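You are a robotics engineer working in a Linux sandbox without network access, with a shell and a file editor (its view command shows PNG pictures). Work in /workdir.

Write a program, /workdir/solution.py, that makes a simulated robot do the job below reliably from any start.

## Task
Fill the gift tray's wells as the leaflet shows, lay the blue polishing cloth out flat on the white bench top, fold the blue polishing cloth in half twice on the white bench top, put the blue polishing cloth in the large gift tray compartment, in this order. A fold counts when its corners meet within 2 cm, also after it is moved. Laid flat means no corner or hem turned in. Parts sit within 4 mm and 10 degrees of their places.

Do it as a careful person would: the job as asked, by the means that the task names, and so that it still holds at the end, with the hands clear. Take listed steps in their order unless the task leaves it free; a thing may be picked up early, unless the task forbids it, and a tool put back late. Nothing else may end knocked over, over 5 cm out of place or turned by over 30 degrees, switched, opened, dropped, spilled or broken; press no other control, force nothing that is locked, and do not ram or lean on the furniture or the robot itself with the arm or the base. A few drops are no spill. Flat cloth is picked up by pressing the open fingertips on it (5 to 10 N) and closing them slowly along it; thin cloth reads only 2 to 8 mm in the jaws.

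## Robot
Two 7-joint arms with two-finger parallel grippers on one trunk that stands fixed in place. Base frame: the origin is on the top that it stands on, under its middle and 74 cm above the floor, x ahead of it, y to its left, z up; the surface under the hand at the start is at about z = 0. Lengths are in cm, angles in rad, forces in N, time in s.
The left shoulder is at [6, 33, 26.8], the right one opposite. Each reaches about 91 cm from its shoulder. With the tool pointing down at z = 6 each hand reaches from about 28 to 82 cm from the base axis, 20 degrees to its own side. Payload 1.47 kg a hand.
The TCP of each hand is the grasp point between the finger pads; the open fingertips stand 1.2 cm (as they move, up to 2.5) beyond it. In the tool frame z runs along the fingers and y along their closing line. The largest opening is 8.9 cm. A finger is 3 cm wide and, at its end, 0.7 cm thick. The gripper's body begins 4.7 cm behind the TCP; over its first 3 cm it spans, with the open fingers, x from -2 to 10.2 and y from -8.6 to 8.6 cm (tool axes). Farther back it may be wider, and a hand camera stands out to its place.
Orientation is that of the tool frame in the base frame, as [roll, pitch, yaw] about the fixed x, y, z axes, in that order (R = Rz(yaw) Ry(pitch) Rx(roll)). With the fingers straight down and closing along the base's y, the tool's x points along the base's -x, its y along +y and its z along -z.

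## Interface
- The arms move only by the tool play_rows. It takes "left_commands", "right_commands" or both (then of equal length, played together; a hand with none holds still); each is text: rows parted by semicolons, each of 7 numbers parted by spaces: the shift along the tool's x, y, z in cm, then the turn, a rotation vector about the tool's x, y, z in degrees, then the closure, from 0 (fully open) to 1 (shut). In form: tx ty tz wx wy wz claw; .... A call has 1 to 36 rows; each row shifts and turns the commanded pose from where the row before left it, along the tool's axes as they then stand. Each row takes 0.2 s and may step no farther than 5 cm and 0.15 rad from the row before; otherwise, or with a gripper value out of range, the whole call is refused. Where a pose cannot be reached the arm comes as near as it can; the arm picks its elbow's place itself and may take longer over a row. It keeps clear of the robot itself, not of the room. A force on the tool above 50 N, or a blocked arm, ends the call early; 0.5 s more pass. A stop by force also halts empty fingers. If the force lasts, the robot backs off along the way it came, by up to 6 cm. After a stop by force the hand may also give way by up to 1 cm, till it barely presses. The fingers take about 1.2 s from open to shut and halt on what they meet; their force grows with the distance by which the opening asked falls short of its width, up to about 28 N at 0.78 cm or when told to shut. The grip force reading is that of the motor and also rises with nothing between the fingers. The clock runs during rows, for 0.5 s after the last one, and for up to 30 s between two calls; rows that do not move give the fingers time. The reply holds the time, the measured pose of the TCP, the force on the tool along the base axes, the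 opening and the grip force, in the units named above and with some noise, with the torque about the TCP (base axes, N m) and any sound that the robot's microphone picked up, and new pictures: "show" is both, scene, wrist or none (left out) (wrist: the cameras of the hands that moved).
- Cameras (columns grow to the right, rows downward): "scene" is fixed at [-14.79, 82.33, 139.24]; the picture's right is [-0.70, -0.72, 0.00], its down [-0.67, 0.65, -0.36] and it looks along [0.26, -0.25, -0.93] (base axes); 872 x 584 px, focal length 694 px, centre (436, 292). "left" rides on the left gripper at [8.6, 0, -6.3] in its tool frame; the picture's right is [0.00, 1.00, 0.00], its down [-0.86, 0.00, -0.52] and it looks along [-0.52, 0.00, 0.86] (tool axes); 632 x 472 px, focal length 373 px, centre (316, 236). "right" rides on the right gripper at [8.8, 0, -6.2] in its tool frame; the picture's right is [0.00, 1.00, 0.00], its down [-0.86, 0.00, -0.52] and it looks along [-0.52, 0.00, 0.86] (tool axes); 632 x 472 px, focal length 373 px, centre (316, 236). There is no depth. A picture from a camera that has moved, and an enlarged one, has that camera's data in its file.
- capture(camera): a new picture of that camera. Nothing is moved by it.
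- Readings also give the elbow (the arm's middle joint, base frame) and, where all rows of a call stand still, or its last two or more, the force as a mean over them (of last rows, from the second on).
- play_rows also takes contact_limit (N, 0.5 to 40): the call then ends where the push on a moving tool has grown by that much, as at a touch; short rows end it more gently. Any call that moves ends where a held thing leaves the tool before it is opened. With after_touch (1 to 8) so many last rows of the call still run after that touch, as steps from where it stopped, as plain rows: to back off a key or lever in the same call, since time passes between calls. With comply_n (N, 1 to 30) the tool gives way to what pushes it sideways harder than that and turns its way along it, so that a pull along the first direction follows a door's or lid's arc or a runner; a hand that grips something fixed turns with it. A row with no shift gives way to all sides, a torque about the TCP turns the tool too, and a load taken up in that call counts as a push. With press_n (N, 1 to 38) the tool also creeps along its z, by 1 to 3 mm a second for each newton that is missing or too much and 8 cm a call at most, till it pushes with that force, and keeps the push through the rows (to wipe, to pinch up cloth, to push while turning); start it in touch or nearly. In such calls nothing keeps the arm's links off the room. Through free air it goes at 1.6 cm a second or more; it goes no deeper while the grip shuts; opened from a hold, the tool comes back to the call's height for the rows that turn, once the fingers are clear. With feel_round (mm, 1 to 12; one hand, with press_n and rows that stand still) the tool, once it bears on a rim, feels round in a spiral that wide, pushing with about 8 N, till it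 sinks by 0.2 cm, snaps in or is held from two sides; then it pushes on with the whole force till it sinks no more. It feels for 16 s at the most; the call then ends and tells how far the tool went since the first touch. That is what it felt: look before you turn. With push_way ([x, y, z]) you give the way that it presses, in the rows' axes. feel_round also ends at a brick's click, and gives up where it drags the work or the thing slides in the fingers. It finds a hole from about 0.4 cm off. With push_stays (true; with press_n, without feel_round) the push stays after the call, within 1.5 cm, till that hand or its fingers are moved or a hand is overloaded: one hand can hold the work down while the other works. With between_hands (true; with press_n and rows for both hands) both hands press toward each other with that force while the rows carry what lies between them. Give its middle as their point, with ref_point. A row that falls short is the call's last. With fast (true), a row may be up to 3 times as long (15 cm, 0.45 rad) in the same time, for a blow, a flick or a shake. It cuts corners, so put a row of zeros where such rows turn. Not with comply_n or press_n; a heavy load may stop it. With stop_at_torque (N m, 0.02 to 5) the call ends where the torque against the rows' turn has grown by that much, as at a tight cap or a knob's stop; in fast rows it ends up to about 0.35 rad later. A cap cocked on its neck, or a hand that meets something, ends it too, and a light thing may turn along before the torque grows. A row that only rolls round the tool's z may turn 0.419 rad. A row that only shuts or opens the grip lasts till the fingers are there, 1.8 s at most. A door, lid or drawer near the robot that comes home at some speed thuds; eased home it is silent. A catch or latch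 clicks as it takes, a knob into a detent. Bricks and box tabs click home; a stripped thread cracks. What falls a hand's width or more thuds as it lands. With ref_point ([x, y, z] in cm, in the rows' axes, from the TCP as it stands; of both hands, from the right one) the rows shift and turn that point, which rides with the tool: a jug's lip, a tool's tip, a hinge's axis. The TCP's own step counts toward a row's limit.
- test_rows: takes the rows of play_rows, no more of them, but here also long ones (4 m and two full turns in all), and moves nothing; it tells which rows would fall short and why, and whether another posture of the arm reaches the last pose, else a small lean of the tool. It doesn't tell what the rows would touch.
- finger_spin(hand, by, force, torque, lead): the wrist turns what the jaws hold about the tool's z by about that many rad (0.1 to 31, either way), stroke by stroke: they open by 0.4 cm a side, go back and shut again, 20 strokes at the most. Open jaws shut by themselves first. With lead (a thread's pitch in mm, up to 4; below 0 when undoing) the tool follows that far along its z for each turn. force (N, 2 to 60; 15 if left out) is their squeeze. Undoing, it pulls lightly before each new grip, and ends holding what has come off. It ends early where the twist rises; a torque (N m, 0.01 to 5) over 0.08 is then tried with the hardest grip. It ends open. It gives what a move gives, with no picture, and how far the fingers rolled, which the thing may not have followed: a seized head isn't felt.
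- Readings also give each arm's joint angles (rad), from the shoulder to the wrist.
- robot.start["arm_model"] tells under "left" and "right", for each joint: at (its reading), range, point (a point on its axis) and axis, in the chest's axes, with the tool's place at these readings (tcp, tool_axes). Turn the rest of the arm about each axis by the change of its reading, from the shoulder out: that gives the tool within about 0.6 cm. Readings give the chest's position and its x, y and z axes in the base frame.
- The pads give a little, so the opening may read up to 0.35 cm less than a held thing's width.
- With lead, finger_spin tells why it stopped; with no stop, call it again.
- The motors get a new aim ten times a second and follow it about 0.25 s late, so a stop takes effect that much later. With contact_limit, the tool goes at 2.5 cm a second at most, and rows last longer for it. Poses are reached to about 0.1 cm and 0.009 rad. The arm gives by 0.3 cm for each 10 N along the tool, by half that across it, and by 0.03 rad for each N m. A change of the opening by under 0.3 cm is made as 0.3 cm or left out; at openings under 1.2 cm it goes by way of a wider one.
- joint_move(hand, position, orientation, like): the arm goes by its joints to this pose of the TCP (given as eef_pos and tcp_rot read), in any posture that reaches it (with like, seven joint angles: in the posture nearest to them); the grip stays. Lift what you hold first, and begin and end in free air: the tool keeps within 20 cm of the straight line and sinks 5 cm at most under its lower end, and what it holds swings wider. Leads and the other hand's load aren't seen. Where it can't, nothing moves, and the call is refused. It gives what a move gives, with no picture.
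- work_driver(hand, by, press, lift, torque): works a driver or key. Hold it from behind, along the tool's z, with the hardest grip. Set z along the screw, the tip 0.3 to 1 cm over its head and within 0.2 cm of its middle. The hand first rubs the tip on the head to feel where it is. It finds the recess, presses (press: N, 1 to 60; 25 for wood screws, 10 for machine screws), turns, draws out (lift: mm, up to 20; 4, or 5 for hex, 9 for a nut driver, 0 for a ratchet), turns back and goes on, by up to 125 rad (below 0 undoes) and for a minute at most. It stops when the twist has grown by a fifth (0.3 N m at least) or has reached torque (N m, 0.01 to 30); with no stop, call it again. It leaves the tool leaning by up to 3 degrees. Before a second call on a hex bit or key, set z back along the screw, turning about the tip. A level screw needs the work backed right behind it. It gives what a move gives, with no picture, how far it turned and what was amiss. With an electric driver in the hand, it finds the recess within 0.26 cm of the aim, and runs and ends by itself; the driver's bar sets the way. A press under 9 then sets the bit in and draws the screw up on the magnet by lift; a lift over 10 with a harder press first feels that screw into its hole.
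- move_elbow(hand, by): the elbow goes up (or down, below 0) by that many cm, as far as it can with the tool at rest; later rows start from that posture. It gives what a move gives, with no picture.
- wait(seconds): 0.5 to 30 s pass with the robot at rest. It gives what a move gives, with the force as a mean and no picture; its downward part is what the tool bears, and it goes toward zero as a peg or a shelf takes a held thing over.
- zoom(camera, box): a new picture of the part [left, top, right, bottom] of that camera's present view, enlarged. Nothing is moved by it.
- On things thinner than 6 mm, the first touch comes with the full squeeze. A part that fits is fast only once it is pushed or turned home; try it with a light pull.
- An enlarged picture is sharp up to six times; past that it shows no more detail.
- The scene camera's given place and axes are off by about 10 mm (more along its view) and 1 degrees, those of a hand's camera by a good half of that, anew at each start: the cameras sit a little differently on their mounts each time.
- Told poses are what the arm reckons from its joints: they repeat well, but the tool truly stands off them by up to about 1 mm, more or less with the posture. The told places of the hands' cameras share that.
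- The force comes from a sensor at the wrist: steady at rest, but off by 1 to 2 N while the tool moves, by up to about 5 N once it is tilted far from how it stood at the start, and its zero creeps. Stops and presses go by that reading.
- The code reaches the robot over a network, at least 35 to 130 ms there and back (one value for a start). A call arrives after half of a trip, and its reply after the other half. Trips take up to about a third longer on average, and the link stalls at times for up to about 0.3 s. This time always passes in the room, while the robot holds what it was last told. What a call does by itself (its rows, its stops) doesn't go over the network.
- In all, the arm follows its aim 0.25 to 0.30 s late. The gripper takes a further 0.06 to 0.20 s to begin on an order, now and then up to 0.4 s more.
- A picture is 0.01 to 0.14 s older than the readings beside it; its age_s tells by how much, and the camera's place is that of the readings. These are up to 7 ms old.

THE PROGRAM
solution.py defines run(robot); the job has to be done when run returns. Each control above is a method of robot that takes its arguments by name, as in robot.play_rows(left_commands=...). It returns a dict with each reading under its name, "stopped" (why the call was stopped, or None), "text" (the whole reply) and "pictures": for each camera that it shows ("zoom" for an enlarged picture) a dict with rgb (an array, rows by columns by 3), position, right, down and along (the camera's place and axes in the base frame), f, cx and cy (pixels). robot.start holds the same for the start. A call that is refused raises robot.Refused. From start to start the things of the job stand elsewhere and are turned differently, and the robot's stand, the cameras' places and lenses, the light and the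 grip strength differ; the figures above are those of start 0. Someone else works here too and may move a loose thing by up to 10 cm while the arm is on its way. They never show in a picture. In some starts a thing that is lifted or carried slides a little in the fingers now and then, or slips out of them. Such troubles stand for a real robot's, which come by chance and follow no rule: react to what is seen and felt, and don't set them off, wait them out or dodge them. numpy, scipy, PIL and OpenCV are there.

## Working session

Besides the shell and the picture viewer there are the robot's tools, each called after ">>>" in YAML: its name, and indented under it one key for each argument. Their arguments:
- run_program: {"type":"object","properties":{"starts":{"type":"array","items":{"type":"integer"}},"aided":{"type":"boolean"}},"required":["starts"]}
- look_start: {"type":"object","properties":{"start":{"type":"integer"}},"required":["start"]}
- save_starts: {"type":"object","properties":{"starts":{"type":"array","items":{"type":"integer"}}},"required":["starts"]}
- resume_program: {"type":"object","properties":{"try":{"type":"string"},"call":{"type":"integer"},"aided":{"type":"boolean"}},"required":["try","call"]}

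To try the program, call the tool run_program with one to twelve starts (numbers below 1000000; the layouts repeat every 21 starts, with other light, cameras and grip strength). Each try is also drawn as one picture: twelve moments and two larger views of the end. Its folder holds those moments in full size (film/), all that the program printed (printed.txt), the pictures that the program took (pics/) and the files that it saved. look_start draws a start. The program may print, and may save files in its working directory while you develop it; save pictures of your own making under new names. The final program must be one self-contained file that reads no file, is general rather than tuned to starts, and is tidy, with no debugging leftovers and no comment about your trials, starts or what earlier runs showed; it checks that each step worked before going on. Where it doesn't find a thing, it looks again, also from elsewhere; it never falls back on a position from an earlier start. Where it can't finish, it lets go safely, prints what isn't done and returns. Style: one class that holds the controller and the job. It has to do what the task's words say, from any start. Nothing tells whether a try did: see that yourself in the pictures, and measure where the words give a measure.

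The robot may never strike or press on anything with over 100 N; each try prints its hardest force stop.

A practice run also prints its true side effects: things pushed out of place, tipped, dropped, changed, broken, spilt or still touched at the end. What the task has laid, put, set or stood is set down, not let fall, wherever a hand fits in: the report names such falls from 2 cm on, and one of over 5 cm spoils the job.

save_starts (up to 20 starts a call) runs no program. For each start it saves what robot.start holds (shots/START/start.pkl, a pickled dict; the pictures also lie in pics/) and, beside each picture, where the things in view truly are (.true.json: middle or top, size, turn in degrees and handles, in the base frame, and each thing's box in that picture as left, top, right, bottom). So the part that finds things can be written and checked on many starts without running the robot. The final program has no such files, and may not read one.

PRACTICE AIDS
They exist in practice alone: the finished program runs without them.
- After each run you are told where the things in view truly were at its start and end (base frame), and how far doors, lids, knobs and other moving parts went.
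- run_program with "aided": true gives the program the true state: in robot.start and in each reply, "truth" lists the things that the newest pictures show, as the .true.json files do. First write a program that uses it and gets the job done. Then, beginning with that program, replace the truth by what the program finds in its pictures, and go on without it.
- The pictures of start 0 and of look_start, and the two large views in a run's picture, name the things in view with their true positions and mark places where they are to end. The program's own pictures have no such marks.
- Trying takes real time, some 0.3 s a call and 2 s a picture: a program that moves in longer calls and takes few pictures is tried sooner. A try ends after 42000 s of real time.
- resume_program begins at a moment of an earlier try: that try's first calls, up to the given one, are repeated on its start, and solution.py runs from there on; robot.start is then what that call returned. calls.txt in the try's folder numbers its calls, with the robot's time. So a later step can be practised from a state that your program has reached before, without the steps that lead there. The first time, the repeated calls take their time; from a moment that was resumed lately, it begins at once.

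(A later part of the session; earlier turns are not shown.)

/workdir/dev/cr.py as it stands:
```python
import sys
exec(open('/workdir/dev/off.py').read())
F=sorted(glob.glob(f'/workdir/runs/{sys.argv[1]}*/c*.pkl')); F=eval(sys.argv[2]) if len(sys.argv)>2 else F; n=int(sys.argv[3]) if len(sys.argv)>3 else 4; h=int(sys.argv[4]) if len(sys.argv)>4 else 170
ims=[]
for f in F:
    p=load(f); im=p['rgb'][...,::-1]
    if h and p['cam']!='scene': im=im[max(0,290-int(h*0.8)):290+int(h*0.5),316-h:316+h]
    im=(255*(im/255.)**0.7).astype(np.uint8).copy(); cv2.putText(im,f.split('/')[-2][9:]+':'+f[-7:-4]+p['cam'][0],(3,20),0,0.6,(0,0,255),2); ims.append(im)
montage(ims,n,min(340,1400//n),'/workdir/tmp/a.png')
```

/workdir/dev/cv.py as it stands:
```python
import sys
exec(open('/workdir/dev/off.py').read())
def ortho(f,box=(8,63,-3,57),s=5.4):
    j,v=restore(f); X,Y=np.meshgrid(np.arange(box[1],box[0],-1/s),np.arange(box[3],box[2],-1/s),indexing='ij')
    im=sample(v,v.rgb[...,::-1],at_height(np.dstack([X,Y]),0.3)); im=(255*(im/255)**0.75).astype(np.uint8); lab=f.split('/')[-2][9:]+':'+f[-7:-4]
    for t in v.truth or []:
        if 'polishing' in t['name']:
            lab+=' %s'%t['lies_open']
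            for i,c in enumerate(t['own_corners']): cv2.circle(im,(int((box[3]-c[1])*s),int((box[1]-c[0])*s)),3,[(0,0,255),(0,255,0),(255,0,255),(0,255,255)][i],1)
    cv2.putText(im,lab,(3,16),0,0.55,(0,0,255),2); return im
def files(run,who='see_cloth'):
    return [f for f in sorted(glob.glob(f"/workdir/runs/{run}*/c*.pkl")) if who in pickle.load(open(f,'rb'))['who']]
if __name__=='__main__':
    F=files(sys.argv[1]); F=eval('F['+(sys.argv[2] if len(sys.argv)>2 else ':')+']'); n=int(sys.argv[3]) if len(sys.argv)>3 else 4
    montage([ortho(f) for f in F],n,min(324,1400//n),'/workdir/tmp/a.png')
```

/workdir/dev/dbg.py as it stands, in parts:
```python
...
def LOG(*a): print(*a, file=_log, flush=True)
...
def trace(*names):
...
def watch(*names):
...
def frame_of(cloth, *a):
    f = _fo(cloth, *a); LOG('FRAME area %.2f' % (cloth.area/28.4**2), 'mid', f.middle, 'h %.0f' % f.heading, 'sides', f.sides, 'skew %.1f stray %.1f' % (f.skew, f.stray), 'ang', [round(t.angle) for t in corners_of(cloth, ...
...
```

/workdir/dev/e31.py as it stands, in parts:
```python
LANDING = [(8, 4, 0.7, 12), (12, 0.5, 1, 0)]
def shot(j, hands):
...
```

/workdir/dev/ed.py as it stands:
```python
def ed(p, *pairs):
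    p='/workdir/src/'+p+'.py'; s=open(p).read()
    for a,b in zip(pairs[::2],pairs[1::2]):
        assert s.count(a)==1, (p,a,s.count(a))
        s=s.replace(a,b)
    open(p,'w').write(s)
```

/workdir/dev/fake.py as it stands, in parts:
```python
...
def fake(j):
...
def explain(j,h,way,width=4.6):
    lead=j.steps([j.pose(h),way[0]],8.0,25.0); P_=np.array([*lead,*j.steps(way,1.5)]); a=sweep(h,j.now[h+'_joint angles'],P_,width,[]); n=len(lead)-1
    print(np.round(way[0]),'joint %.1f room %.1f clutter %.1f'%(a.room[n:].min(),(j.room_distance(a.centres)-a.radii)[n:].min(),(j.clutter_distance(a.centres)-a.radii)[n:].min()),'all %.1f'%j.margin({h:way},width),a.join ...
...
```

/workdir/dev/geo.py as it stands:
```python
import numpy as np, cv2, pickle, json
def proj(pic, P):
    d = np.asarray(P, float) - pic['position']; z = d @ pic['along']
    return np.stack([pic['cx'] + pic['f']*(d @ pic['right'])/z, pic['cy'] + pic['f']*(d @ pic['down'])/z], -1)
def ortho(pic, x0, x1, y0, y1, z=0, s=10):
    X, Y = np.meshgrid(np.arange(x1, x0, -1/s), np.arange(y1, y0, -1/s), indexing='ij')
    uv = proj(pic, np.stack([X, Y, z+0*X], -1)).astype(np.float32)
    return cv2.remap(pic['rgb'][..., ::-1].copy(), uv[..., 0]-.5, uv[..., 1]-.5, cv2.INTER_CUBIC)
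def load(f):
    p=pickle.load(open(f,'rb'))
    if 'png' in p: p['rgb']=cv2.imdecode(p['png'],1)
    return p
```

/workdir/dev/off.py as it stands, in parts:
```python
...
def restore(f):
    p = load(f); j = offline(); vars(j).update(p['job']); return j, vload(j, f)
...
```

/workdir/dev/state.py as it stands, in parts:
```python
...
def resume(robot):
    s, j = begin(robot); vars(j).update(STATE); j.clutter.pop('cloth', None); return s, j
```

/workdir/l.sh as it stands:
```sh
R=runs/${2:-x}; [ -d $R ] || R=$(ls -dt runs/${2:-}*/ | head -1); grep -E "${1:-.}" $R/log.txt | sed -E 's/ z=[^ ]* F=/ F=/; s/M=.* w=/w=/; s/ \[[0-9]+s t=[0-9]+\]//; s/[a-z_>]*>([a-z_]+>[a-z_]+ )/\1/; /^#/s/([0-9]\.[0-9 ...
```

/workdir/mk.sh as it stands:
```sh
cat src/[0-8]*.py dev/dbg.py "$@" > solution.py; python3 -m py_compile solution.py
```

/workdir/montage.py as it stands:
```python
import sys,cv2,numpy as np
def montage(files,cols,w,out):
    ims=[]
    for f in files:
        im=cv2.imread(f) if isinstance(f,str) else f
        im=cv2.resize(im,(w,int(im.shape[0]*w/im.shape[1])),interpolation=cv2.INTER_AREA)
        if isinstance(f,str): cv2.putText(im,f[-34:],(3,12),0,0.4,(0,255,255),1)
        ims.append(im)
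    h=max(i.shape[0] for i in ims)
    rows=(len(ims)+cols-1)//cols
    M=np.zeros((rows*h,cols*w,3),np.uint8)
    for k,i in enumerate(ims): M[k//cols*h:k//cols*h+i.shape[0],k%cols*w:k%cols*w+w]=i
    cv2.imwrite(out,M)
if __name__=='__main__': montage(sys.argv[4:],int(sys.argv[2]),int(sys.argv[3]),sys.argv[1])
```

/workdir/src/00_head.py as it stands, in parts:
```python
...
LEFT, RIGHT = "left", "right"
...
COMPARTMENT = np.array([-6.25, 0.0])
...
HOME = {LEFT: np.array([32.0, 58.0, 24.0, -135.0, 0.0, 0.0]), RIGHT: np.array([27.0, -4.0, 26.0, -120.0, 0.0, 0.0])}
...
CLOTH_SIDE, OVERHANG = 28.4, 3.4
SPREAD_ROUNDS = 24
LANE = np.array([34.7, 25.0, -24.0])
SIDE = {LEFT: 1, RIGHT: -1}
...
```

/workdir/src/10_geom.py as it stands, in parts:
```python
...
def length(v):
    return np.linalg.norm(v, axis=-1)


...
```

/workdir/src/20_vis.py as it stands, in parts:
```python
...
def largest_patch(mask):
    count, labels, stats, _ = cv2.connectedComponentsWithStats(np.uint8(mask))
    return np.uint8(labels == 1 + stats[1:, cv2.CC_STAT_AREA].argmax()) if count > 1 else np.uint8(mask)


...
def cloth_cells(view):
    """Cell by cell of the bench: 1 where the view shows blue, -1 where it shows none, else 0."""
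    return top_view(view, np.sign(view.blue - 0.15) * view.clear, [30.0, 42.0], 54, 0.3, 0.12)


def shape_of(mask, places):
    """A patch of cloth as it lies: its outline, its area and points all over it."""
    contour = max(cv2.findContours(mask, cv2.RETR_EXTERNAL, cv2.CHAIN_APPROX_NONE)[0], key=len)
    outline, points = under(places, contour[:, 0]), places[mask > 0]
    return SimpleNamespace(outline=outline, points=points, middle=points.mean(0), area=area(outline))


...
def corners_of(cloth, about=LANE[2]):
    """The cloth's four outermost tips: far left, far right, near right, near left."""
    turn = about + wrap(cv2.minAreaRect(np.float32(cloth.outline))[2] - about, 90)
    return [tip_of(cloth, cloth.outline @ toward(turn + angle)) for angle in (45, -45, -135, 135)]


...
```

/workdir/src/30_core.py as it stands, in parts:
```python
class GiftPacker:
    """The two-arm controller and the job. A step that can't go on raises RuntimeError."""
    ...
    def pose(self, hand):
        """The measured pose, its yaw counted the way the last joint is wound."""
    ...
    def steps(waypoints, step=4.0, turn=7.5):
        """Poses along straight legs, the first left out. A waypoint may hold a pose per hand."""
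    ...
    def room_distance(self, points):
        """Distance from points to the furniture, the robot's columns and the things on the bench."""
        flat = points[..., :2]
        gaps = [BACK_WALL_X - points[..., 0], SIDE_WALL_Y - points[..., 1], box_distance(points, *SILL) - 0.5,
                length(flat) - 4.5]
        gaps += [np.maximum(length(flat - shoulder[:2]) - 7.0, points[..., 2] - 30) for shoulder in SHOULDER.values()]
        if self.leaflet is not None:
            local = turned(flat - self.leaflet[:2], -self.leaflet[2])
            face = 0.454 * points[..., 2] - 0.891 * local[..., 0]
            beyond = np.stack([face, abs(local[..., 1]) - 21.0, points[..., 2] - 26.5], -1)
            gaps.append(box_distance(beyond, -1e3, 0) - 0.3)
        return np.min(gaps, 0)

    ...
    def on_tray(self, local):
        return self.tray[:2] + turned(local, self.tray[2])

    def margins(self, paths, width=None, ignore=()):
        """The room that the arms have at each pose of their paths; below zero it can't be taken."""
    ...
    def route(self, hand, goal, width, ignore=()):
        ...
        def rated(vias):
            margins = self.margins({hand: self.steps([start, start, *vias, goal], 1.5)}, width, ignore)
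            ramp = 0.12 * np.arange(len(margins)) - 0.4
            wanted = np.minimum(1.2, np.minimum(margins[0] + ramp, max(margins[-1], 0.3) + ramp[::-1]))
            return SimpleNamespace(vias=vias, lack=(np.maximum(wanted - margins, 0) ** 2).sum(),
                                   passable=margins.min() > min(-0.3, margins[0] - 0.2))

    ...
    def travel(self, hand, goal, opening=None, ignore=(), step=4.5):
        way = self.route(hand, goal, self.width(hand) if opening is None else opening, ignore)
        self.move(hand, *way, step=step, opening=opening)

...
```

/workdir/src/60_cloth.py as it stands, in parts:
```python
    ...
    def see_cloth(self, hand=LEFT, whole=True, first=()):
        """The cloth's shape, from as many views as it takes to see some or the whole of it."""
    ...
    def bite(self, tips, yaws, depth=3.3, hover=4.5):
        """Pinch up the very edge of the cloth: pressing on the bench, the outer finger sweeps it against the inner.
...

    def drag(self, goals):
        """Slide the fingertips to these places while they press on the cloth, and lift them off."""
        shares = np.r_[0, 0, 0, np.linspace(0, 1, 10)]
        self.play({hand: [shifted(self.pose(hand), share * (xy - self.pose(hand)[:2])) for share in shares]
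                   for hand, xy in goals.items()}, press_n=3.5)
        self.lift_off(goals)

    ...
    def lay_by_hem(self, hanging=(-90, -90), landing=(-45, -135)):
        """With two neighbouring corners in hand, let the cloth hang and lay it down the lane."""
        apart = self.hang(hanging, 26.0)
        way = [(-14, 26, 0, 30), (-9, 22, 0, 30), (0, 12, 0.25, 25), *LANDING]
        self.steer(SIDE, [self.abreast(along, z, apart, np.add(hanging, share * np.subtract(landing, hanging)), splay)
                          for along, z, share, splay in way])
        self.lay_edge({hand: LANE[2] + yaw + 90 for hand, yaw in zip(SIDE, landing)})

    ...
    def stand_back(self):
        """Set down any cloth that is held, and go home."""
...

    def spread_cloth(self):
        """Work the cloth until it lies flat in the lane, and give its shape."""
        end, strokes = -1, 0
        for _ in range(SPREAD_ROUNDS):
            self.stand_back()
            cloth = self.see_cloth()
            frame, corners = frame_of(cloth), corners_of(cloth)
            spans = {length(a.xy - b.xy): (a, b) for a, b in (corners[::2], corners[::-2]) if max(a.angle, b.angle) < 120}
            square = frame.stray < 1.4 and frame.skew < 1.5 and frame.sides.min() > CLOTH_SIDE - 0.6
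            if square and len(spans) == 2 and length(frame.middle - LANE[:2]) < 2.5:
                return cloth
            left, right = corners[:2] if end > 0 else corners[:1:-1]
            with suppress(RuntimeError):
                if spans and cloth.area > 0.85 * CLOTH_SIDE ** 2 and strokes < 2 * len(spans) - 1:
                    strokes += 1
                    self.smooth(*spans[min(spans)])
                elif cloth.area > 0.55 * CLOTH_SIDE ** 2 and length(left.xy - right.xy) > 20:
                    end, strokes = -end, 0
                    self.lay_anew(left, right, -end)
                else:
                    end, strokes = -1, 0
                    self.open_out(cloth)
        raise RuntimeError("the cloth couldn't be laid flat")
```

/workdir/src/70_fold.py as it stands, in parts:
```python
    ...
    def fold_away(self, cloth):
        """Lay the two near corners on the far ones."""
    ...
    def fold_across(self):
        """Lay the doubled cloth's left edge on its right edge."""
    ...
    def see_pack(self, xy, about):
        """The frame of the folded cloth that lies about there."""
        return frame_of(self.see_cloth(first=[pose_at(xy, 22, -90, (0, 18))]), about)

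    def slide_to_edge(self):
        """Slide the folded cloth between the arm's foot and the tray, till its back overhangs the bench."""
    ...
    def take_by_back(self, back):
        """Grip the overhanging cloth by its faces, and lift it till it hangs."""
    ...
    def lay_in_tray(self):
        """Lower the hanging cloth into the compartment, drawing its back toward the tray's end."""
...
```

View /workdir/tmp/a.png

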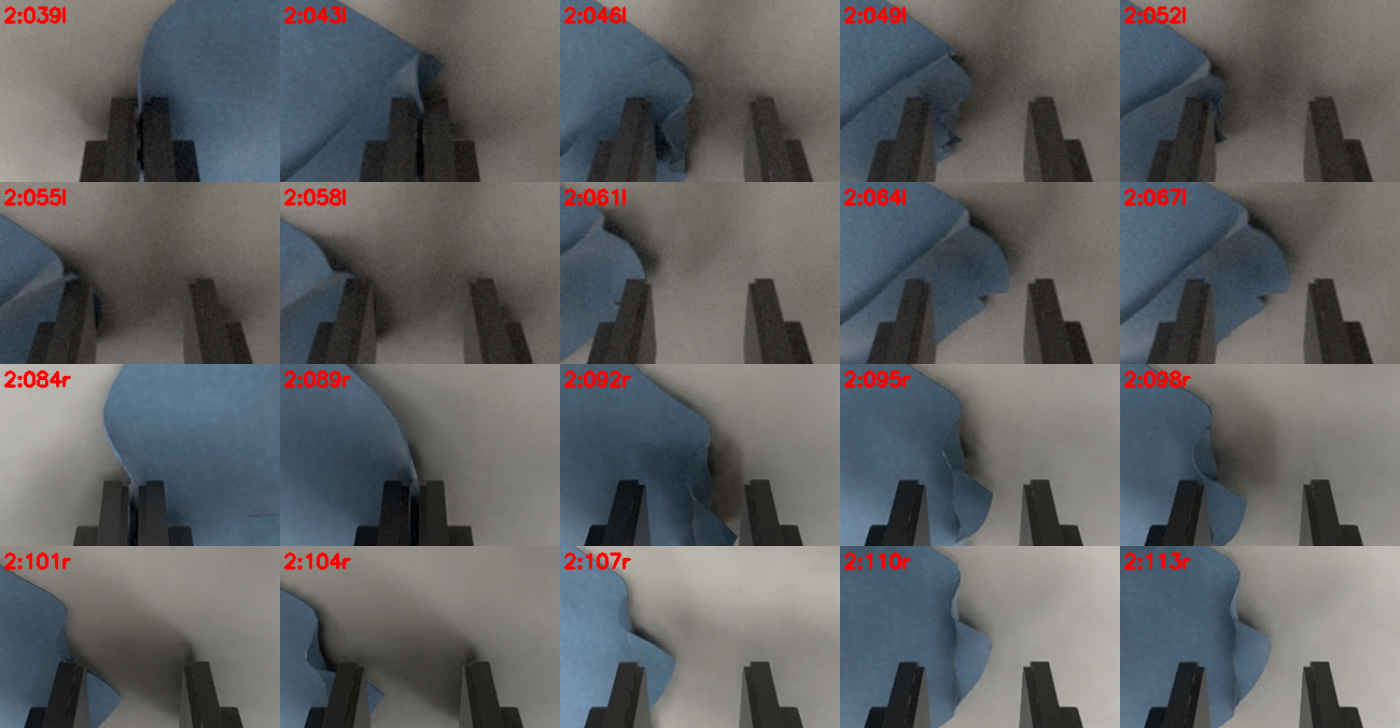

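```bash
cd /workdir; cat dev/ed.py; python3 - <<'E'
import re
exec(open('dev/ed.py').read())
s=open('src/60_cloth.py').read()
i=s.index('    def spread_cloth')
s=s[:i]+'''    def lay_again(self, cloth):
        """Take the two near corners, which trailed last time, and lay the cloth out from them."""
        corners = dict(zip(SIDE, corners_of(cloth)[:1:-1]))
        if self.bite(corners, {hand: LANE[2] - 90 - 45 * SIDE[hand] for hand in SIDE}):
            self.lay_by_hem()

    def spread_cloth(self):
        """Work the cloth until it lies flat in the lane, and give its shape."""
        layings = 0
        for _ in range(SPREAD_ROUNDS):
            self.stand_back()
            cloth = self.see_cloth()
            frame, corners = frame_of(cloth), corners_of(cloth)
            square = frame.stray < 1.6 and frame.skew < 1.8 and frame.sides.min() > CLOTH_SIDE - 0.6
            if square and length(frame.middle - LANE[:2]) < 3.0:
                return cloth
            opened = cloth.area > 0.5 * CLOTH_SIDE ** 2 and length(corners[2].xy - corners[3].xy) > 18
            layings = layings + 1 if opened and layings < 4 else 0
            try:
                (self.lay_again if layings else self.open_out)(cloth)
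            except RuntimeError:
                layings *= 4
        raise RuntimeError("the cloth couldn't be laid flat")
'''
i=s.index('    def drag'); k=s.index('    # ----', i); s=s[:i]+s[k:]
s=s.replace("*LANDING]","(8, 4, 0.7, 12), (12, 0.5, 1, 0)]")
open('src/60_cloth.py','w').write(s)
E
cat > dev/e32.py <<'E'
@guarded
def run(robot):
    s, j = resume(robot); trace('hang', 'bite'); LOG('FILLED'); watch('fold', 'take_by_back', 'lay_in_tray')
    j.fold_away(j.spread_cloth()); j.fold_across(); j.take_by_back(j.slide_to_edge()); j.lay_in_tray()
    j.see_pack(j.on_tray(COMPARTMENT), j.tray[2])
E
sh mk.sh dev/state.py dev/e32.py; cut -c1-200 dev/state.py | tail -12
```

```text
def ed(p, *pairs):
    p='/workdir/src/'+p+'.py'; s=open(p).read()
    for a,b in zip(pairs[::2],pairs[1::2]):
        assert s.count(a)==1, (p,a,s.count(a))
        s=s.replace(a,b)
    open(p,'w').write(s)
STATE = _pk.loads(b'\x80\x04\x95\xaf#\x00\x00\x00\x00\x00\x00}\x94(\x8c\x05mount\x94}\x94(\x8c\x04left\x94\x8c\x16numpy._core.multiarray\x94\x8c\x0c_reconstruct\x94\x93\x94\x8c\x05numpy\x94\x8c\x07nda
def resume(robot):
    s, j = begin(robot); vars(j).update(STATE); j.clutter.pop('cloth', None); return s, j
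```

>>> resume_program:
  try: "065_start2"
  call: 283
  aided: true

```text
start 2: the program ran to its end; ended at 453 s after 8 calls; force stops 0; side effects: none; picture: runs/066_start2/film.png
truly, at the start (base frame, cm): gift tray middle [16.7, 78.7, 1.1], turned -90.0 degrees; napkin ring middle [36.5, 51.2, 1.4], turned -115.0 degrees; thimble middle [41.9, 33.0, 1.4], turned -81.0 degrees; napkin ring middle [31.8, 61.0, 1.4], turned -109.0 degrees; pill pot middle [33.7, 41.7, 1.6], turned -77.0 degrees; polish phial middle [24.8, 63.9, 2.6], turned -66.0 degrees; brooch mount middle [17.0, 93.6, 1.3], turned -89.0 degrees; blue polishing cloth middle [19.5, 44.7, 1.6], its own corners [[13.6, 49.4, 0.1], [9.6, 43.4, 1.0], [29.2, 41.0, 0.1], [22.7, 53.4, 0.1]], 26% lying open; white bench top top [29.6, 19.2, 0.0], turned -90.0 degrees; large gift tray compartment top [10.5, 78.7, 0.4], turned -90.0 degrees; yellow t-shirt middle [19.9, -7.1, 3.2], its own corners (two of the hem, then the upper outer ends) [[12.0, -7.5, 0.1], [19.2, -6.7, 0.1], [24.8, -16.9, 0.1], [14.4, 0.6, 0.1]], the middle of its top edge [28.3, -9.3, 0.5], 20% lying open
truly, at the end (base frame, cm): gift tray middle [16.7, 78.7, 1.1], turned -90.0 degrees; napkin ring middle [23.3, 72.2, 1.9], turned -145.0 degrees; thimble middle [23.3, 78.7, 1.9], turned -96.0 degrees; napkin ring middle [23.3, 85.1, 1.9], turned -123.0 degrees; pill pot middle [29.4, 85.2, 2.1], turned -123.0 degrees; polish phial middle [29.4, 78.6, 3.1], turned -66.0 degrees; brooch mount middle [29.4, 72.3, 1.8], turned -90.0 degrees; blue polishing cloth middle [34.3, 24.7, 0.1], its own corners [[15.2, 17.1, 0.1], [41.3, 7.1, 0.1], [53.0, 31.6, 0.3], [27.4, 42.7, 0.4]], 98% lying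 open; white bench top top [29.6, 19.2, 0.0], turned -90.0 degrees; large gift tray compartment top [10.5, 78.7, 0.4], turned -90.0 degrees; yellow t-shirt middle [19.9, -7.1, 3.2], its own corners (two of the hem, then the upper outer ends) [[12.0, -7.5, 0.1], [19.2, -6.7, 0.1], [24.8, -16.9, 0.1], [14.4, 0.6, 0.1]], the middle of its top edge [28.3, -9.3, 0.5], 20% lying open; leaflet middle [51.7, 72.5, 13.3], turned -93.0 degrees
FAIL RuntimeError('no clear way for the right hand')
```

```bash
cd /workdir; sh l.sh . 066_start2 | head -40; tail -3 runs/065_start2/calls.txt; cat dev/cw.py; python3 dev/cw.py '066_*' 0:2 500
```

```text
FILLED
#1 travel>move r [ 27.0 -3.9 25.9 -120.0 -0.0 0.0] F=[0.1 0. 0.2] w=2.75
#2 travel>move l [ 31.9 57.9 23.9 -135.0 0.2 -0.2] F=[-0.3 -0.2 0.5] w=8.87
#3 travel>move l [ 32.0 58.0 24.1 -135.1 -0.1 0.1] F=[-0.6 -0.1 0.7] w=8.87
#4 travel>move l [ 32.2 22.0 43.9 -113.7 -9. -18.7] F=[-0.3 -0.3 0.6] w=8.87
#6 cap left spread_cloth>see_cloth>look_from>look
CLOTH [[15.2, 17.1, 0.1], [41.3, 7.1, 0.1], [53.0, 31.6, 0.3], [27.4, 42.7, 0.4]] open 0.98 top 0.9
#7 travel>move l [ 31.9 57.9 24.1 -135.1 0.3 -0.3] F=[-0.3 0.1 0.3] w=8.87
FRAME area 1.02 mid [34.24 24.95] h -24 sides [29.04 28.91 28.65 28.52] skew 0.2 stray 1.5 ang [114, 103, 90, 156]
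FRAME area 1.02 mid [34.24 24.95] h -24 sides [29.04 28.91 28.65 28.52] skew 0.2 stray 1.5 ang [114, 103, 90, 156]
#8 travel>move l [ 28.0 41.8 6.8 -158.3 0.0 -0.0] F=[0.1 0.1 0.6] w=4.28
FAIL Traceback (most recent call last):
 File "solution.py", line 1288, in run
 try: f(robot)
 ~^^^^^^^
 File "solution.py", line 1323, in run
 j.fold_away(j.spread_cloth()); j.fold_across(); j.take_by_back(j.slide_to_edge()); j.lay_in_tray()
 ~~~~~~~~~~~^^^^^^^^^^^^^^^^^^
 File "solution.py", line 1158, in fold_away
 if self.fold(tips, {hand: tip.inward - 90 for hand, tip in tips.items()}, depth, frame.middle, frame.heading, arc):
 ~~~~~~~~~^^^^^^^^^^^^^^^^^^^^^^^^^^^^^^^^^^^^^^^^^^^^^^^^^^^^^^^^^^^^^^^^^^^^^^^^^^^^^^^^^^^^^^^^^^^^^^^^^^^^^^
 File "solution.py", line 1140, in fold
 if not self.bite(tips, yaws, depth):
 ~~~~~~~~~^^^^^^^^^^^^^^^^^^^
 File "solution.py", line 1277, in g
 r = f(*a, **k)
 File "solution.py", line 1004, in bite
 self.touch_down(tips, yaws, depth, opening, opening / 2, hover)
 ~~~~~~~~~~~~~~~^^^^^^^^^^^^^^^^^^^^^^^^^^^^^^^^^^^^^^^^^^^^^^^^
 File "solution.py", line 994, in touch_down
 self.travel(hand, ways[hand][0], opening)
 ~~~~~~~~~~~^^^^^^^^^^^^^^^^^^^^^^^^^^^^^^
 File "solution.py", line 625, in travel
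 way = self.route(hand, goal, self.width(hand) if opening is None else opening, ignore)
 File "solution.py", line 621, in route
 raise RuntimeError(f"no clear way for the {hand} hand")
RuntimeError: no clear way for the right hand
281 436.6 s wait
282 436.7 s capture
283 439.7 s play_rows
import sys
exec(open('/workdir/dev/cv.py').read().split("if __name__")[0])
rows=[]; sl=sys.argv[2] if len(sys.argv)>2 else ':6'; w=int(sys.argv[3]) if len(sys.argv)>3 else 230
for d in sorted(glob.glob(f'/workdir/runs/{sys.argv[1]}'),key=lambda d:int(d.split('start')[-1])):
    F=eval("files(d.split('/')[-1]+'/')["+sl+"]") if 0 else eval("[f for f in sorted(glob.glob(d+'/c*.pkl')) if 'see_cloth' in pickle.load(open(f,'rb'))['who']]["+sl+"]")
    rows.append([cv2.resize(ortho(f),(w,w*11//12),interpolation=cv2.INTER_AREA) for f in F])
n=max(map(len,rows)); blank=np.zeros((w*11//12,w,3),np.uint8)
cv2.imwrite('/workdir/tmp/a.png',np.vstack([np.hstack(r+[blank]*(n-len(r))) for r in rows]))
```

```bash
cd /workdir; cat dev/off.py dev/fake.py tmp/f1.py; grep -n "def best_way" -A22 src/50_parts.py
```

```text
import glob, pickle, sys
src=''.join(open(f).read() for f in sorted(glob.glob('/workdir/src/[0-8]*.py')))
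exec(compile(src,'src','exec'))
np.set_printoptions(precision=2, suppress=True, linewidth=200)
P = lambda *a: np.array((list(a)+[0, 0])[:6], float)
def offline(n=1):
    return GiftPacker(SimpleNamespace(start=pickle.load(open(f'/workdir/shots/{n}/start.pkl','rb'))))
sys.path[:0]=['/workdir/dev','/workdir']
from geo import load
from montage import montage
def vload(j, f):
    p = load(f); j.now.update(p['st']); v = j.view_of(p['cam'], p); v.truth = p['truth']; v.rgb = p['rgb']; v.file = f; v.p = p; return v
KIND = {'brooch mount':'brooch','polish phial':'phial','pill pot':'pot','thimble':'thimble','napkin ring':'ring'}
def restore(f):
    p = load(f); j = offline(); vars(j).update(p['job']); return j, vload(j, f)
def why(j, v, kind, floor=0.0):
    for px in outlines(v, *part_colour(v, kind), convex=kind!="phial"):
        flat = to_level(v, px, 2.2+floor); f = robust_fit(lambda x: part_errors(v, PARTS[kind], px, x, floor), flat.mean(0))
        print(v.file[-8:], kind, px.mean(0), f.x, 'area %.2f' % (area(flat)/PARTS[kind].width**2), stands_out(v, kind, px), 'err', np.percentile(abs(f.fun), [50, 75]), 'room %.1f' % j.room_distance(np.linspace([*flat.mean(0), 2.2+floor], v.origin, 30)).min())
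def show(v, kind, c, floor=0.0, size=110):
    q0 = np.round(to_pixels(v, np.r_[c, floor+2.0])); k = 330/size
    im = cv2.resize(cv2.getRectSubPix(v.rgb[..., ::-1].copy(), (size, size), tuple(q0-.5)), None, fx=k, fy=k, interpolation=cv2.INTER_CUBIC); im = (255*(im/255.)**0.7).astype(np.uint8)
    for px in outlines(v, *part_colour(v, kind), convex=kind!="phial"):
        for q in px: cv2.circle(im, tuple(((q-q0+size/2)*k).astype(int)), 1, (0, 255, 0))
    for z, r in PARTS[kind].profile:
        for q in to_pixels(v, at_height(c+r*toward(np.arange(0, 360, 8.)), floor+z)): cv2.circle(im, tuple(((q-q0+size/2)*k).astype(int)), 0, (255, 255, 0))
    return im
class Fake:
    """kinematic stand-in"""
    def __init__(s,j): s.j=j
def fake(j):
    import time
    t=[time.time()]
    def play(paths,openings=None,**o):
        m=j.margins({h:np.array(p) for h,p in paths.items()}).min()
        for h,p in paths.items():
            p=np.array(p); st=np.vstack([j.pose(h),p]); A=axes_of(st)
            assert length(np.diff(st[:,:3],axis=0)).max()<5 and Rotation.from_matrix(A[:-1].transpose(0,2,1)@A[1:]).magnitude().max()<0.15
            if openings is not None: j.opening[h]=np.ravel(openings)[-1]; j.now[h+'_width']=max(0.3,j.opening[h])
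            p[-1,2]=max(p[-1,2],2.5*-axes_of(p[-1])[2,2])
            j.now[h+'_joint angles']=sweep(h,j.now[h+'_joint angles'],p,1,[]).joints; j.now[h+'_eef_pos']=p[-1,:3]; j.now[h+'_tcp_rot']=Rotation.from_matrix(axes_of(p[-1])).as_euler('xyz')
        import traceback
        print('%.0fs'%(time.time()-t[0]),'>'.join(x.name for x in traceback.extract_stack()[-5:-1] if x.name not in('<module>','follow','move'))[-40:],'m=%.1f'%m,*[np.round(j.pose(h)).astype(int) for h in paths]); t[0]=time.time(); return False
    j.play=play
def explain(j,h,way,width=4.6):
    lead=j.steps([j.pose(h),way[0]],8.0,25.0); P_=np.array([*lead,*j.steps(way,1.5)]); a=sweep(h,j.now[h+'_joint angles'],P_,width,[]); n=len(lead)-1
    print(np.round(way[0]),'joint %.1f room %.1f clutter %.1f'%(a.room[n:].min(),(j.room_distance(a.centres)-a.radii)[n:].min(),(j.clutter_distance(a.centres)-a.radii)[n:].min()),'all %.1f'%j.margin({h:way},width),a.joints)
_bw=GiftPacker.best_way
def bw(j,h,ways,width,*a,**k):
    try: return _bw(j,h,ways,width,*a,**k)
    except RuntimeError:
        print(j.now[h+'_joint angles'])
        for w in ways[:6]: explain(j,h,w,width)
        raise
GiftPacker.best_way=bw
def _gh(j,h):
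    j.travel(h,HOME[h]); home=HOME[h]; q=[np.radians(heading(home[:2] - SHOULDER[h][:2])) * JOINT_SENSE[h][0], -0.3, 0.0, 2.3, 0.0, 1.1, 0.0]
    j.now[h+'_joint angles']=sweep(h,q,np.tile(home,(3,1)),OPEN,[]).joints
GiftPacker.go_home=_gh
exec(open('/workdir/dev/off.py').read()); exec(open('/workdir/dev/fake.py').read())
j,v=restore('/workdir/runs/056_start2/c046.pkl'); fake(j)
def sq(c,a,w,h):
    X=np.dstack(np.meshgrid(np.arange(-20,70,.12),np.arange(-10,90,.12))); m=np.uint8((abs(turned(X-c,-a))<[w/2,h/2]).all(-1)); return shape_of(m,X)
j.rest=lambda *a:0
j.stand_back(); j.fold_away(sq(LANE[:2],-24,28.4,28.4))
Q=[sq(in_lane(7),-24,14.4,28.4),sq(in_lane(7,-7),-24,14.4,14.4),sq([24,50],0,14.4,14.4),sq([-0.6,50],0,14.4,14.4)]
def see(hand=LEFT,whole=True,first=()):
    j.travel(hand,np.array([*first,*LOOKOUTS[hand]][0],float)); return Q.pop(0)
j.see_cloth=see
j.fold_across(); b=j.slide_to_edge(); j.take_by_back(b); j.lay_in_tray()
11:    def best_way(self, hand, ways, width, ignore=(), costs=0.0, least=-0.3):
12-        """Of several ways, one that has room and needs little turning of the wrist."""
13-        margins = np.array([self.margin({hand: way}, width, ignore) for way in ways])
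14-        turns = np.array([abs(way[0][3] - self.pose(hand)[3]) + 10 * length(way[0][4:]) for way in ways])
15-        best = np.argmax(np.minimum(margins, 1.2) - turns / 800 - costs - 99 * (margins < least))
16-        if margins[best] < least:
17-            raise RuntimeError(f"no room for the {hand} hand")
18-        return ways[best]
19-
20-    def survey(self, nudge=(0.0, 0.0), opening=OPEN):
21-        """Look over the bench, and find the leaflet, the tray and the cloth."""
22-        poses = [shifted(np.array(pose, float), nudge) for pose in SURVEY_POSES]
23-        views = list(self.look_from(LEFT, poses, opening))
24-        leaflet, tray = find_leaflet(views), find_tray(views)
25-        self.leaflet = self.leaflet if leaflet is None else leaflet
26-        if tray is not None and (self.tray is None or length((tray - self.tray) * [1, 1, 0.2]) > 1.5):
27-            self.tray = tray
28-        self.clutter["cloth"] = max((heap_cylinders(view, view.blue > 0.15, 6.5) for view in views), key=len)
29-        return views
30-
31-    def find_bearings(self):
32-        """Learn where everything stands, and how the left camera sits."""
33-        self.go_home(RIGHT)
```

View /workdir/tmp/a.png

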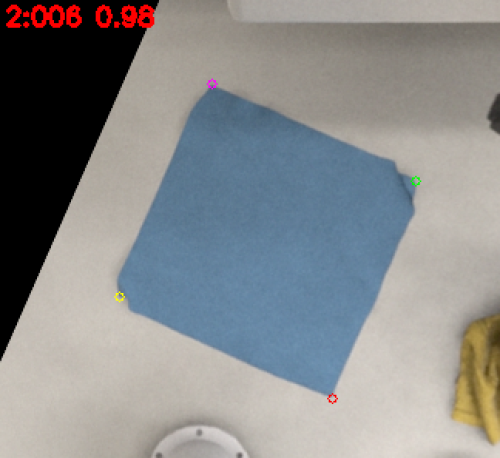

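```bash
cd /workdir; cat > tmp/f2.py <<'E'
exec(open('/workdir/dev/off.py').read()); exec(open('/workdir/dev/fake.py').read())
j,v=restore('/workdir/runs/066_start2/c006.pkl'); fake(j)
cells, places = cloth_cells(v); cloth=shape_of(largest_patch(cells>0),places)
j.travel(LEFT,HOME[LEFT])
r=GiftPacker.route
def route(j,h,goal,w,ig=()):
    try: return r(j,h,goal,w,ig)
    except RuntimeError:
        print(goal, j.now['right_joint angles'], j.clutter.keys()); print(j.margins({h:j.steps([j.pose(h),goal],1.5)},w)); explain(j,h,[goal,goal]); explain(j,h,[j.pose(h),goal]); raise
GiftPacker.route=route
j.fold_away(cloth)
E
python3 tmp/f2.py 2>&1 | head -14
```

```text
0s travel m=3.1 [  32   58   24 -135    0    0]
0s touch_down>travel m=1.3 [  28   42    7 -159    0    0]
[ 16.39  17.71   6.89 -68.71   0.     0.  ] [0.927, -0.396, 0.014, 2.34, 0.005, 1.197, -0.108] dict_keys(['laundry'])
[ 8.34  9.45  9.59  9.59  6.99  6.09  5.18  5.5   6.14  5.39  6.29  6.86  6.32  7.07  6.89  6.1   4.78  3.46  2.17  0.89 -0.38]
[ 16.  18.   7. -69.   0.   0.] joint 13.3 room -0.4 clutter 11.3 all -0.4 [ 1.18  0.38  0.2   2.04 -0.11  0.73 -0.49]
[  27.   -4.   26. -120.   -0.    0.] joint 9.6 room -0.4 clutter 5.2 all -0.4 [ 1.17  0.38  0.21  2.04 -0.12  0.73 -0.49]
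Traceback (most recent call last):
  File "/workdir/tmp/f2.py", line 11, in <module>
    j.fold_away(cloth)
    ~~~~~~~~~~~^^^^^^^
  File "src", line 1158, in fold_away
  File "src", line 1140, in fold
  File "src", line 1004, in bite
  File "src", line 994, in touch_down
```

```bash
cd /workdir; ls runs/065_start2/film/ | head -20; python3 -c "
import cv2,glob
f=sorted(glob.glob('runs/065_start2/film/*.png'))
im=cv2.imread('runs/065_start2/film.png'); print(im.shape); h=im.shape[0]; cv2.imwrite('tmp/a.png', im[int(h*0.6):])"
```

```text
00_224s.png
01_237s.png
02_251s.png
03_264s.png
04_282s.png
05_297s.png
06_332s.png
07_355s.png
08_375s.png
09_398s.png
10_422s.png
11_440s.png
(1000, 1280, 3)
```

View /workdir/tmp/a.png

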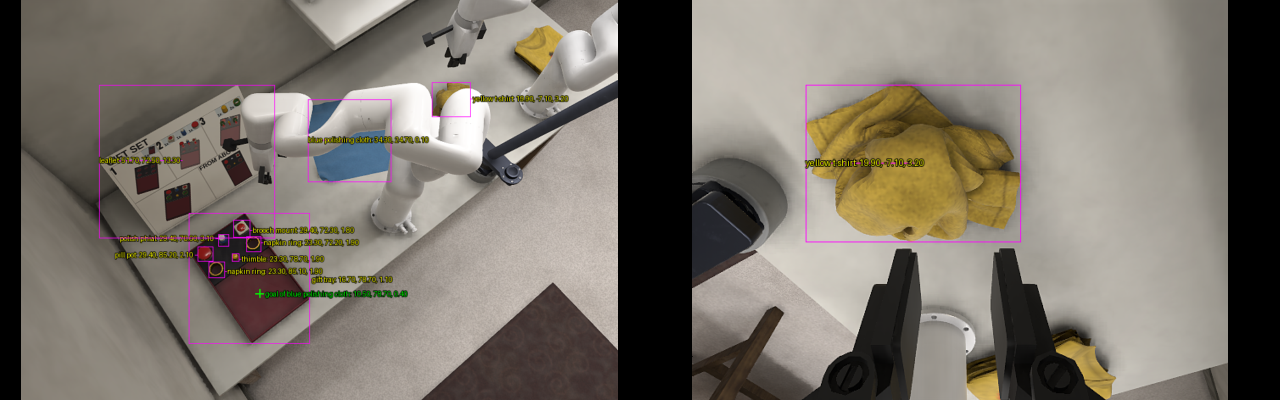

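```bash
cd /workdir; python3 - <<'E'
exec(open('dev/ed.py').read())
ed('30_core',"        gaps += [np.maximum(length(flat - shoulder[:2]) - 7.0, points","        girth = np.interp(points[..., 2], [2, 4, 16, 20], [6.8, 5.6, 5.6, 7.0])\n        gaps += [np.maximum(length(flat - shoulder[:2]) - girth, points",
"min(-0.3, margins[0] - 0.2))","min(-0.3, margins[0] - 0.2, max(margins[-1], -0.7) - 0.1))")
E
python3 tmp/f2.py 2>&1 | tail -7; sh mk.sh dev/state.py dev/e32.py
```

```text
0s touch_down>travel m=1.0 [ 16  18   7 -69   0   0]
0s fold_away>fold>bite>touch_down m=1.0 [  28   42    3 -159    0    0] [ 16  18   3 -69   0   0]
0s fold_away>fold>bite>touch_down m=1.0 [  28   42    2 -159    0    0] [ 16  18   3 -69   0   0]
0s fold_away>fold>bite m=1.0 [  29   40    2 -159    0    0] [ 18  18   3 -69   0   0]
0s fold_away>fold>steer m=0.6 [ 49  31   3 -69  -2   0] [  40    9    3 -159   -2    0]
0s fold>lay_edge>steer m=0.2 [ 52  32   4 -69   0   0] [  41    5    4 -154   -1   -5]
0s lay_edge>lift_off>steer m=0.2 [ 52  33   8 -66   4   5] [  41    6    7 -154  -12    2]
```

>>> resume_program:
  try: "065_start2"
  call: 283
  aided: true

```text
start 2: the program ran to its end; ended at 691 s after 132 calls; force stops 0; side effects: none; picture: runs/067_start2/film.png
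truly, at the start (base frame, cm): gift tray middle [16.7, 78.7, 1.1], turned -90.0 degrees; napkin ring middle [36.5, 51.2, 1.4], turned -115.0 degrees; thimble middle [41.9, 33.0, 1.4], turned -81.0 degrees; napkin ring middle [31.8, 61.0, 1.4], turned -109.0 degrees; pill pot middle [33.7, 41.7, 1.6], turned -77.0 degrees; polish phial middle [24.8, 63.9, 2.6], turned -66.0 degrees; brooch mount middle [17.0, 93.6, 1.3], turned -89.0 degrees; blue polishing cloth middle [19.5, 44.7, 1.6], its own corners [[13.6, 49.4, 0.1], [9.6, 43.4, 1.0], [29.2, 41.0, 0.1], [22.7, 53.4, 0.1]], 26% lying open; white bench top top [29.6, 19.2, 0.0], turned -90.0 degrees; large gift tray compartment top [10.5, 78.7, 0.4], turned -90.0 degrees; yellow t-shirt middle [19.9, -7.1, 3.2], its own corners (two of the hem, then the upper outer ends) [[12.0, -7.5, 0.1], [19.2, -6.7, 0.1], [24.8, -16.9, 0.1], [14.4, 0.6, 0.1]], the middle of its top edge [28.3, -9.3, 0.5], 20% lying open
truly, at the end (base frame, cm): gift tray middle [16.7, 78.7, 1.1], turned -90.0 degrees; napkin ring middle [23.3, 72.2, 1.9], turned -145.0 degrees; thimble middle [23.3, 78.7, 1.9], turned -96.0 degrees; napkin ring middle [23.3, 85.1, 1.9], turned -123.0 degrees; pill pot middle [29.4, 85.2, 2.1], turned -123.0 degrees; polish phial middle [29.4, 78.6, 3.1], turned -66.0 degrees; brooch mount middle [29.4, 72.3, 1.8], turned -90.0 degrees; blue polishing cloth middle [-0.7, 51.4, -0.2], its own corners [[8.1, 57.5, 0.4], [7.0, 55.5, 0.3], [8.3, 56.5, 0.2], [-5.9, 59.3, -6.6]], 29% lying open; white bench top top [29.6, 19.2, 0.0], turned -90.0 degrees; large gift tray compartment top [10.5, 78.7, 0.4], turned -90.0 degrees; leaflet middle [51.7, 72.5, 13.3], turned -93.0 degrees; folded yellow t-shirt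 middle [16.7, -49.5, 3.1], turned -89.0 degrees; yellow t-shirt middle [19.9, -7.1, 3.2], its own corners (two of the hem, then the upper outer ends) [[12.0, -7.5, 0.1], [19.2, -6.7, 0.1], [24.8, -16.9, 0.1], [14.4, 0.6, 0.1]], the middle of its top edge [28.3, -9.3, 0.5], 20% lying open; folded yellow t-shirt middle [16.6, -50.3, 1.0], turned -91.0 degrees
FAIL RuntimeError("the cloth couldn't be slid to the edge")
```

```bash
cd /workdir; sh l.sh 'CLOTH|FRAME|!!|bite' 067_start2; python3 dev/cw.py '067_*' 0:6 230
```

```text
CLOTH [[15.2, 17.1, 0.1], [41.3, 7.1, 0.1], [53.0, 31.6, 0.3], [27.4, 42.7, 0.4]] open 0.98 top 0.9
FRAME area 1.02 mid [34.2 24.94] h -24 sides [28.97 28.88 28.84 28.53] skew 0.1 stray 1.6 ang [107, 104, 94, 158]
#10 bite>touch_down l [ 27.8 41.6 3.2 -158.2 -0.3 0.0] F=[-0.5 -0.1 0.4] w=4.64
#10 bite>touch_down r [ 16.4 17.8 3.2 -66.9 -0.0 -0.0] F=[0.1 0.2 0.2] w=4.56
#11 bite>touch_down l [ 27.8 41.8 2.4 -157.7 0.3 0.1] F=[-0.1 -0.2 1.4] w=4.64
#11 bite>touch_down r [ 16.5 17.8 2.5 -66.3 0.0 0.0] F=[-0.1 0.1 0.2] w=4.56
#12 lay_again>bite l [ 28.9 39.8 2.5 -157.7 0.0 -0.0] F=[-2. 1.8 11. ] w=0.2
#12 lay_again>bite r [ 18.5 18.9 2.5 -66.5 0.1 -0.5] F=[-1.8 -0.6 7.8] w=0.2
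 = bite True 
CLOTH [[41.2, 6.2, 0.6], [16.9, 19.7, 0.7], [28.3, 44.5, 0.1], [52.9, 31.3, 1.7]] open 0.98 top 1.7
FRAME area 1.03 mid [34.8 25.59] h -27 sides [29.19 28.71 28.8 29.1 ] skew 0.8 stray 1.4 ang [140, 95, 103, 109]
FRAME area 1.03 mid [34.8 25.59] h -27 sides [29.19 28.71 28.8 29.1 ] skew 0.8 stray 1.4 ang [140, 95, 103, 109]
#29 bite>touch_down l [ 28.5 43.4 3.3 -162.3 -0.1 -0.0] F=[-0.3 -0.2 0.7] w=4.28
#29 bite>touch_down r [ 17.8 20.1 3.3 -72.1 0.0 -0.1] F=[-0.1 0.1 0.1] w=4.32
#30 bite>touch_down l [ 28.6 43.5 2.5 -162.3 -0.1 0.0] F=[-0.1 -0.2 1.2] w=4.28
#30 bite>touch_down r [ 17.7 20.0 2.5 -72.7 -0.4 0.2] F=[-0.1 0.1 0.2] w=4.32
#31 fold>bite l [ 29.4 41.5 2.6 -162.5 0.0 -0.0] F=[-0.8 0.5 8.2] w=0.2
#31 fold>bite r [ 19.8 20.9 2.4 -72.8 -0.5 -0.2] F=[-2. 0.2 7.4] w=0.24
#32 cap left fold_away>fold>bite
#33 cap right fold_away>fold>bite
CLOTH [[41.1, 6.6, 0.7], [19.8, 20.8, 1.5], [29.5, 41.6, 0.1], [52.7, 31.6, 1.7]] open 0.94 top 1.7
 = bite True 
CLOTH [[41.3, 6.5, 0.8], [39.6, 10.6, 1.9], [50.8, 30.2, 0.5], [52.6, 31.4, 1.7]] open 0.48 top 1.9
CLOTH [[41.3, 6.5, 0.9], [40.3, 8.5, 0.6], [53.4, 31.5, 2.3], [53.7, 31.9, 0.8]] open 0.5 top 2.3
CLOTH [[41.3, 6.5, 0.9], [40.3, 8.5, 0.6], [53.4, 31.5, 2.3], [53.7, 31.9, 0.8]] open 0.5 top 2.3
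CLOTH [[41.3, 6.5, 0.9], [40.3, 8.5, 0.6], [53.4, 31.5, 2.3], [53.7, 31.9, 0.8]] open 0.5 top 2.3
FRAME area 0.51 mid [41.55 22.42] h -27 sides [28.95 14.32 29.15 13.86] skew 0.6 stray 0.6 ang [107, 96, 85, 79]
#53 bite>touch_down l [ 49.0 33.6 3.2 153.3 -0.2 -0.1] F=[-0.3 -0.1 0.4] w=4.73
#54 bite>touch_down l [ 49.1 33.7 2.4 153.3 0.0 0.3] F=[-0.2 -0.1 1.3] w=4.73
#55 fold>bite l [ 48.3 31.7 2.6 153.5 -0.3 0.2 ] F=[0.5 1.6 7.6] w=0.95
#56 cap left fold_across>fold>bite
CLOTH [[41.4, 6.6, 0.8], [40.5, 8.7, 0.6], [52.4, 29.4, 4.0], [51.8, 31.2, 1.5]] open 0.47 top 4.0
 = bite True 
CLOTH [[41.5, 6.5, 0.6], [40.4, 8.7, 0.5], [41.0, 6.7, 1.5], [52.9, 21.8, 0.7]] open 0.33 top 3.0
CLOTH [[41.4, 6.4, 0.4], [40.1, 8.2, 0.4], [40.5, 6.6, 0.2], [53.0, 21.7, 0.6]] open 0.34 top 2.7
CLOTH [[41.4, 6.4, 0.4], [40.1, 8.2, 0.4], [40.5, 6.6, 0.2], [53.0, 21.7, 0.6]] open 0.34 top 2.7
CLOTH [[41.4, 6.4, 0.4], [40.1, 8.2, 0.4], [40.5, 6.6, 0.2], [53.0, 21.7, 0.6]] open 0.34 top 2.7
FRAME area 0.34 mid [39.28 17.49] h -9 sides [23.23 13.66 13.72 18.31] skew 8.3 stray 2.1 ang [130, 108, 88, 114]
CLOTH [[34.8, 54.0, 0.3], [33.2, 52.5, 0.4], [34.8, 53.1, 0.2], [18.3, 63.7, 0.5]] open 0.34 top 2.5
CLOTH [[34.8, 54.0, 0.3], [33.2, 52.5, 0.4], [34.8, 53.1, 0.2], [18.3, 63.7, 0.5]] open 0.34 top 2.5
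CLOTH [[34.8, 54.0, 0.3], [33.2, 52.5, 0.4], [34.8, 53.1, 0.2], [18.3, 63.7, 0.5]] open 0.34 top 2.5
FRAME area 0.35 mid [24.02 50.77] h -25 sides [13.46 14.41 19.27 24.14] skew 9.0 stray 2.0 ang [119, 82, 110, 98]
CLOTH [[10.6, 57.3, 0.3], [9.7, 55.2, 0.3], [10.9, 56.4, 0.2], [-6.9, 58.9, -3.8]] open 0.32 top 2.5
CLOTH [[10.6, 57.3, 0.3], [9.7, 55.2, 0.3], [10.9, 56.4, 0.2], [-6.9, 58.9, -3.8]] open 0.32 top 2.5
CLOTH [[10.6, 57.3, 0.3], [9.7, 55.2, 0.3], [10.9, 56.4, 0.2], [-6.9, 58.9, -3.8]] open 0.32 top 2.5
FRAME area 0.32 mid [ 2.71 50.03] h 1 sides [14.09 16.36 14.9 18.23] skew 1.5 stray 1.4 ang [98, 78, 108, 94]
CLOTH [[8.9, 57.6, 0.3], [8.0, 55.5, 0.3], [9.2, 56.6, 0.2], [-6.1, 58.7, -6.0]] open 0.29 top 2.3
CLOTH [[8.9, 57.6, 0.3], [8.0, 55.5, 0.3], [9.2, 56.6, 0.2], [-6.1, 58.7, -6.0]] open 0.29 top 2.3
CLOTH [[8.9, 57.6, 0.3], [8.0, 55.5, 0.3], [9.2, 56.6, 0.2], [-6.1, 58.7, -6.0]] open 0.29 top 2.3
FRAME area 0.29 mid [ 1.39 50.28] h 2 sides [14.1 16.67 14.68 16.07] skew 0.7 stray 1.7 ang [94, 82, 115, 103]
CLOTH [[8.1, 57.5, 0.4], [7.0, 55.5, 0.3], [8.3, 56.5, 0.2], [-5.9, 59.3, -6.6]] open 0.29 top 2.2
CLOTH [[8.1, 57.5, 0.4], [7.0, 55.5, 0.3], [8.3, 56.5, 0.2], [-5.9, 59.3, -6.6]] open 0.29 top 2.2
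CLOTH [[8.1, 57.5, 0.4], [7.0, 55.5, 0.3], [8.3, 56.5, 0.2], [-5.9, 59.3, -6.6]] open 0.29 top 2.2
FRAME area 0.28 mid [ 0.6 50.46] h 0 sides [14.16 16.52 14.76 14.91] skew 0.9 stray 1.5 ang [99, 82, 111, 94]
```

View /workdir/tmp/a.png

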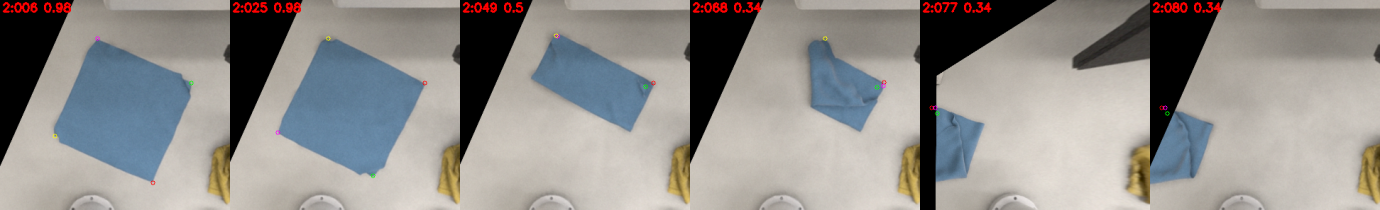

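```bash
cd /workdir; python3 dev/cr.py 067_start2 "[f for f in F if '>fold>' in load(f)['who']]" 4 170
```

```text
(no output)
```

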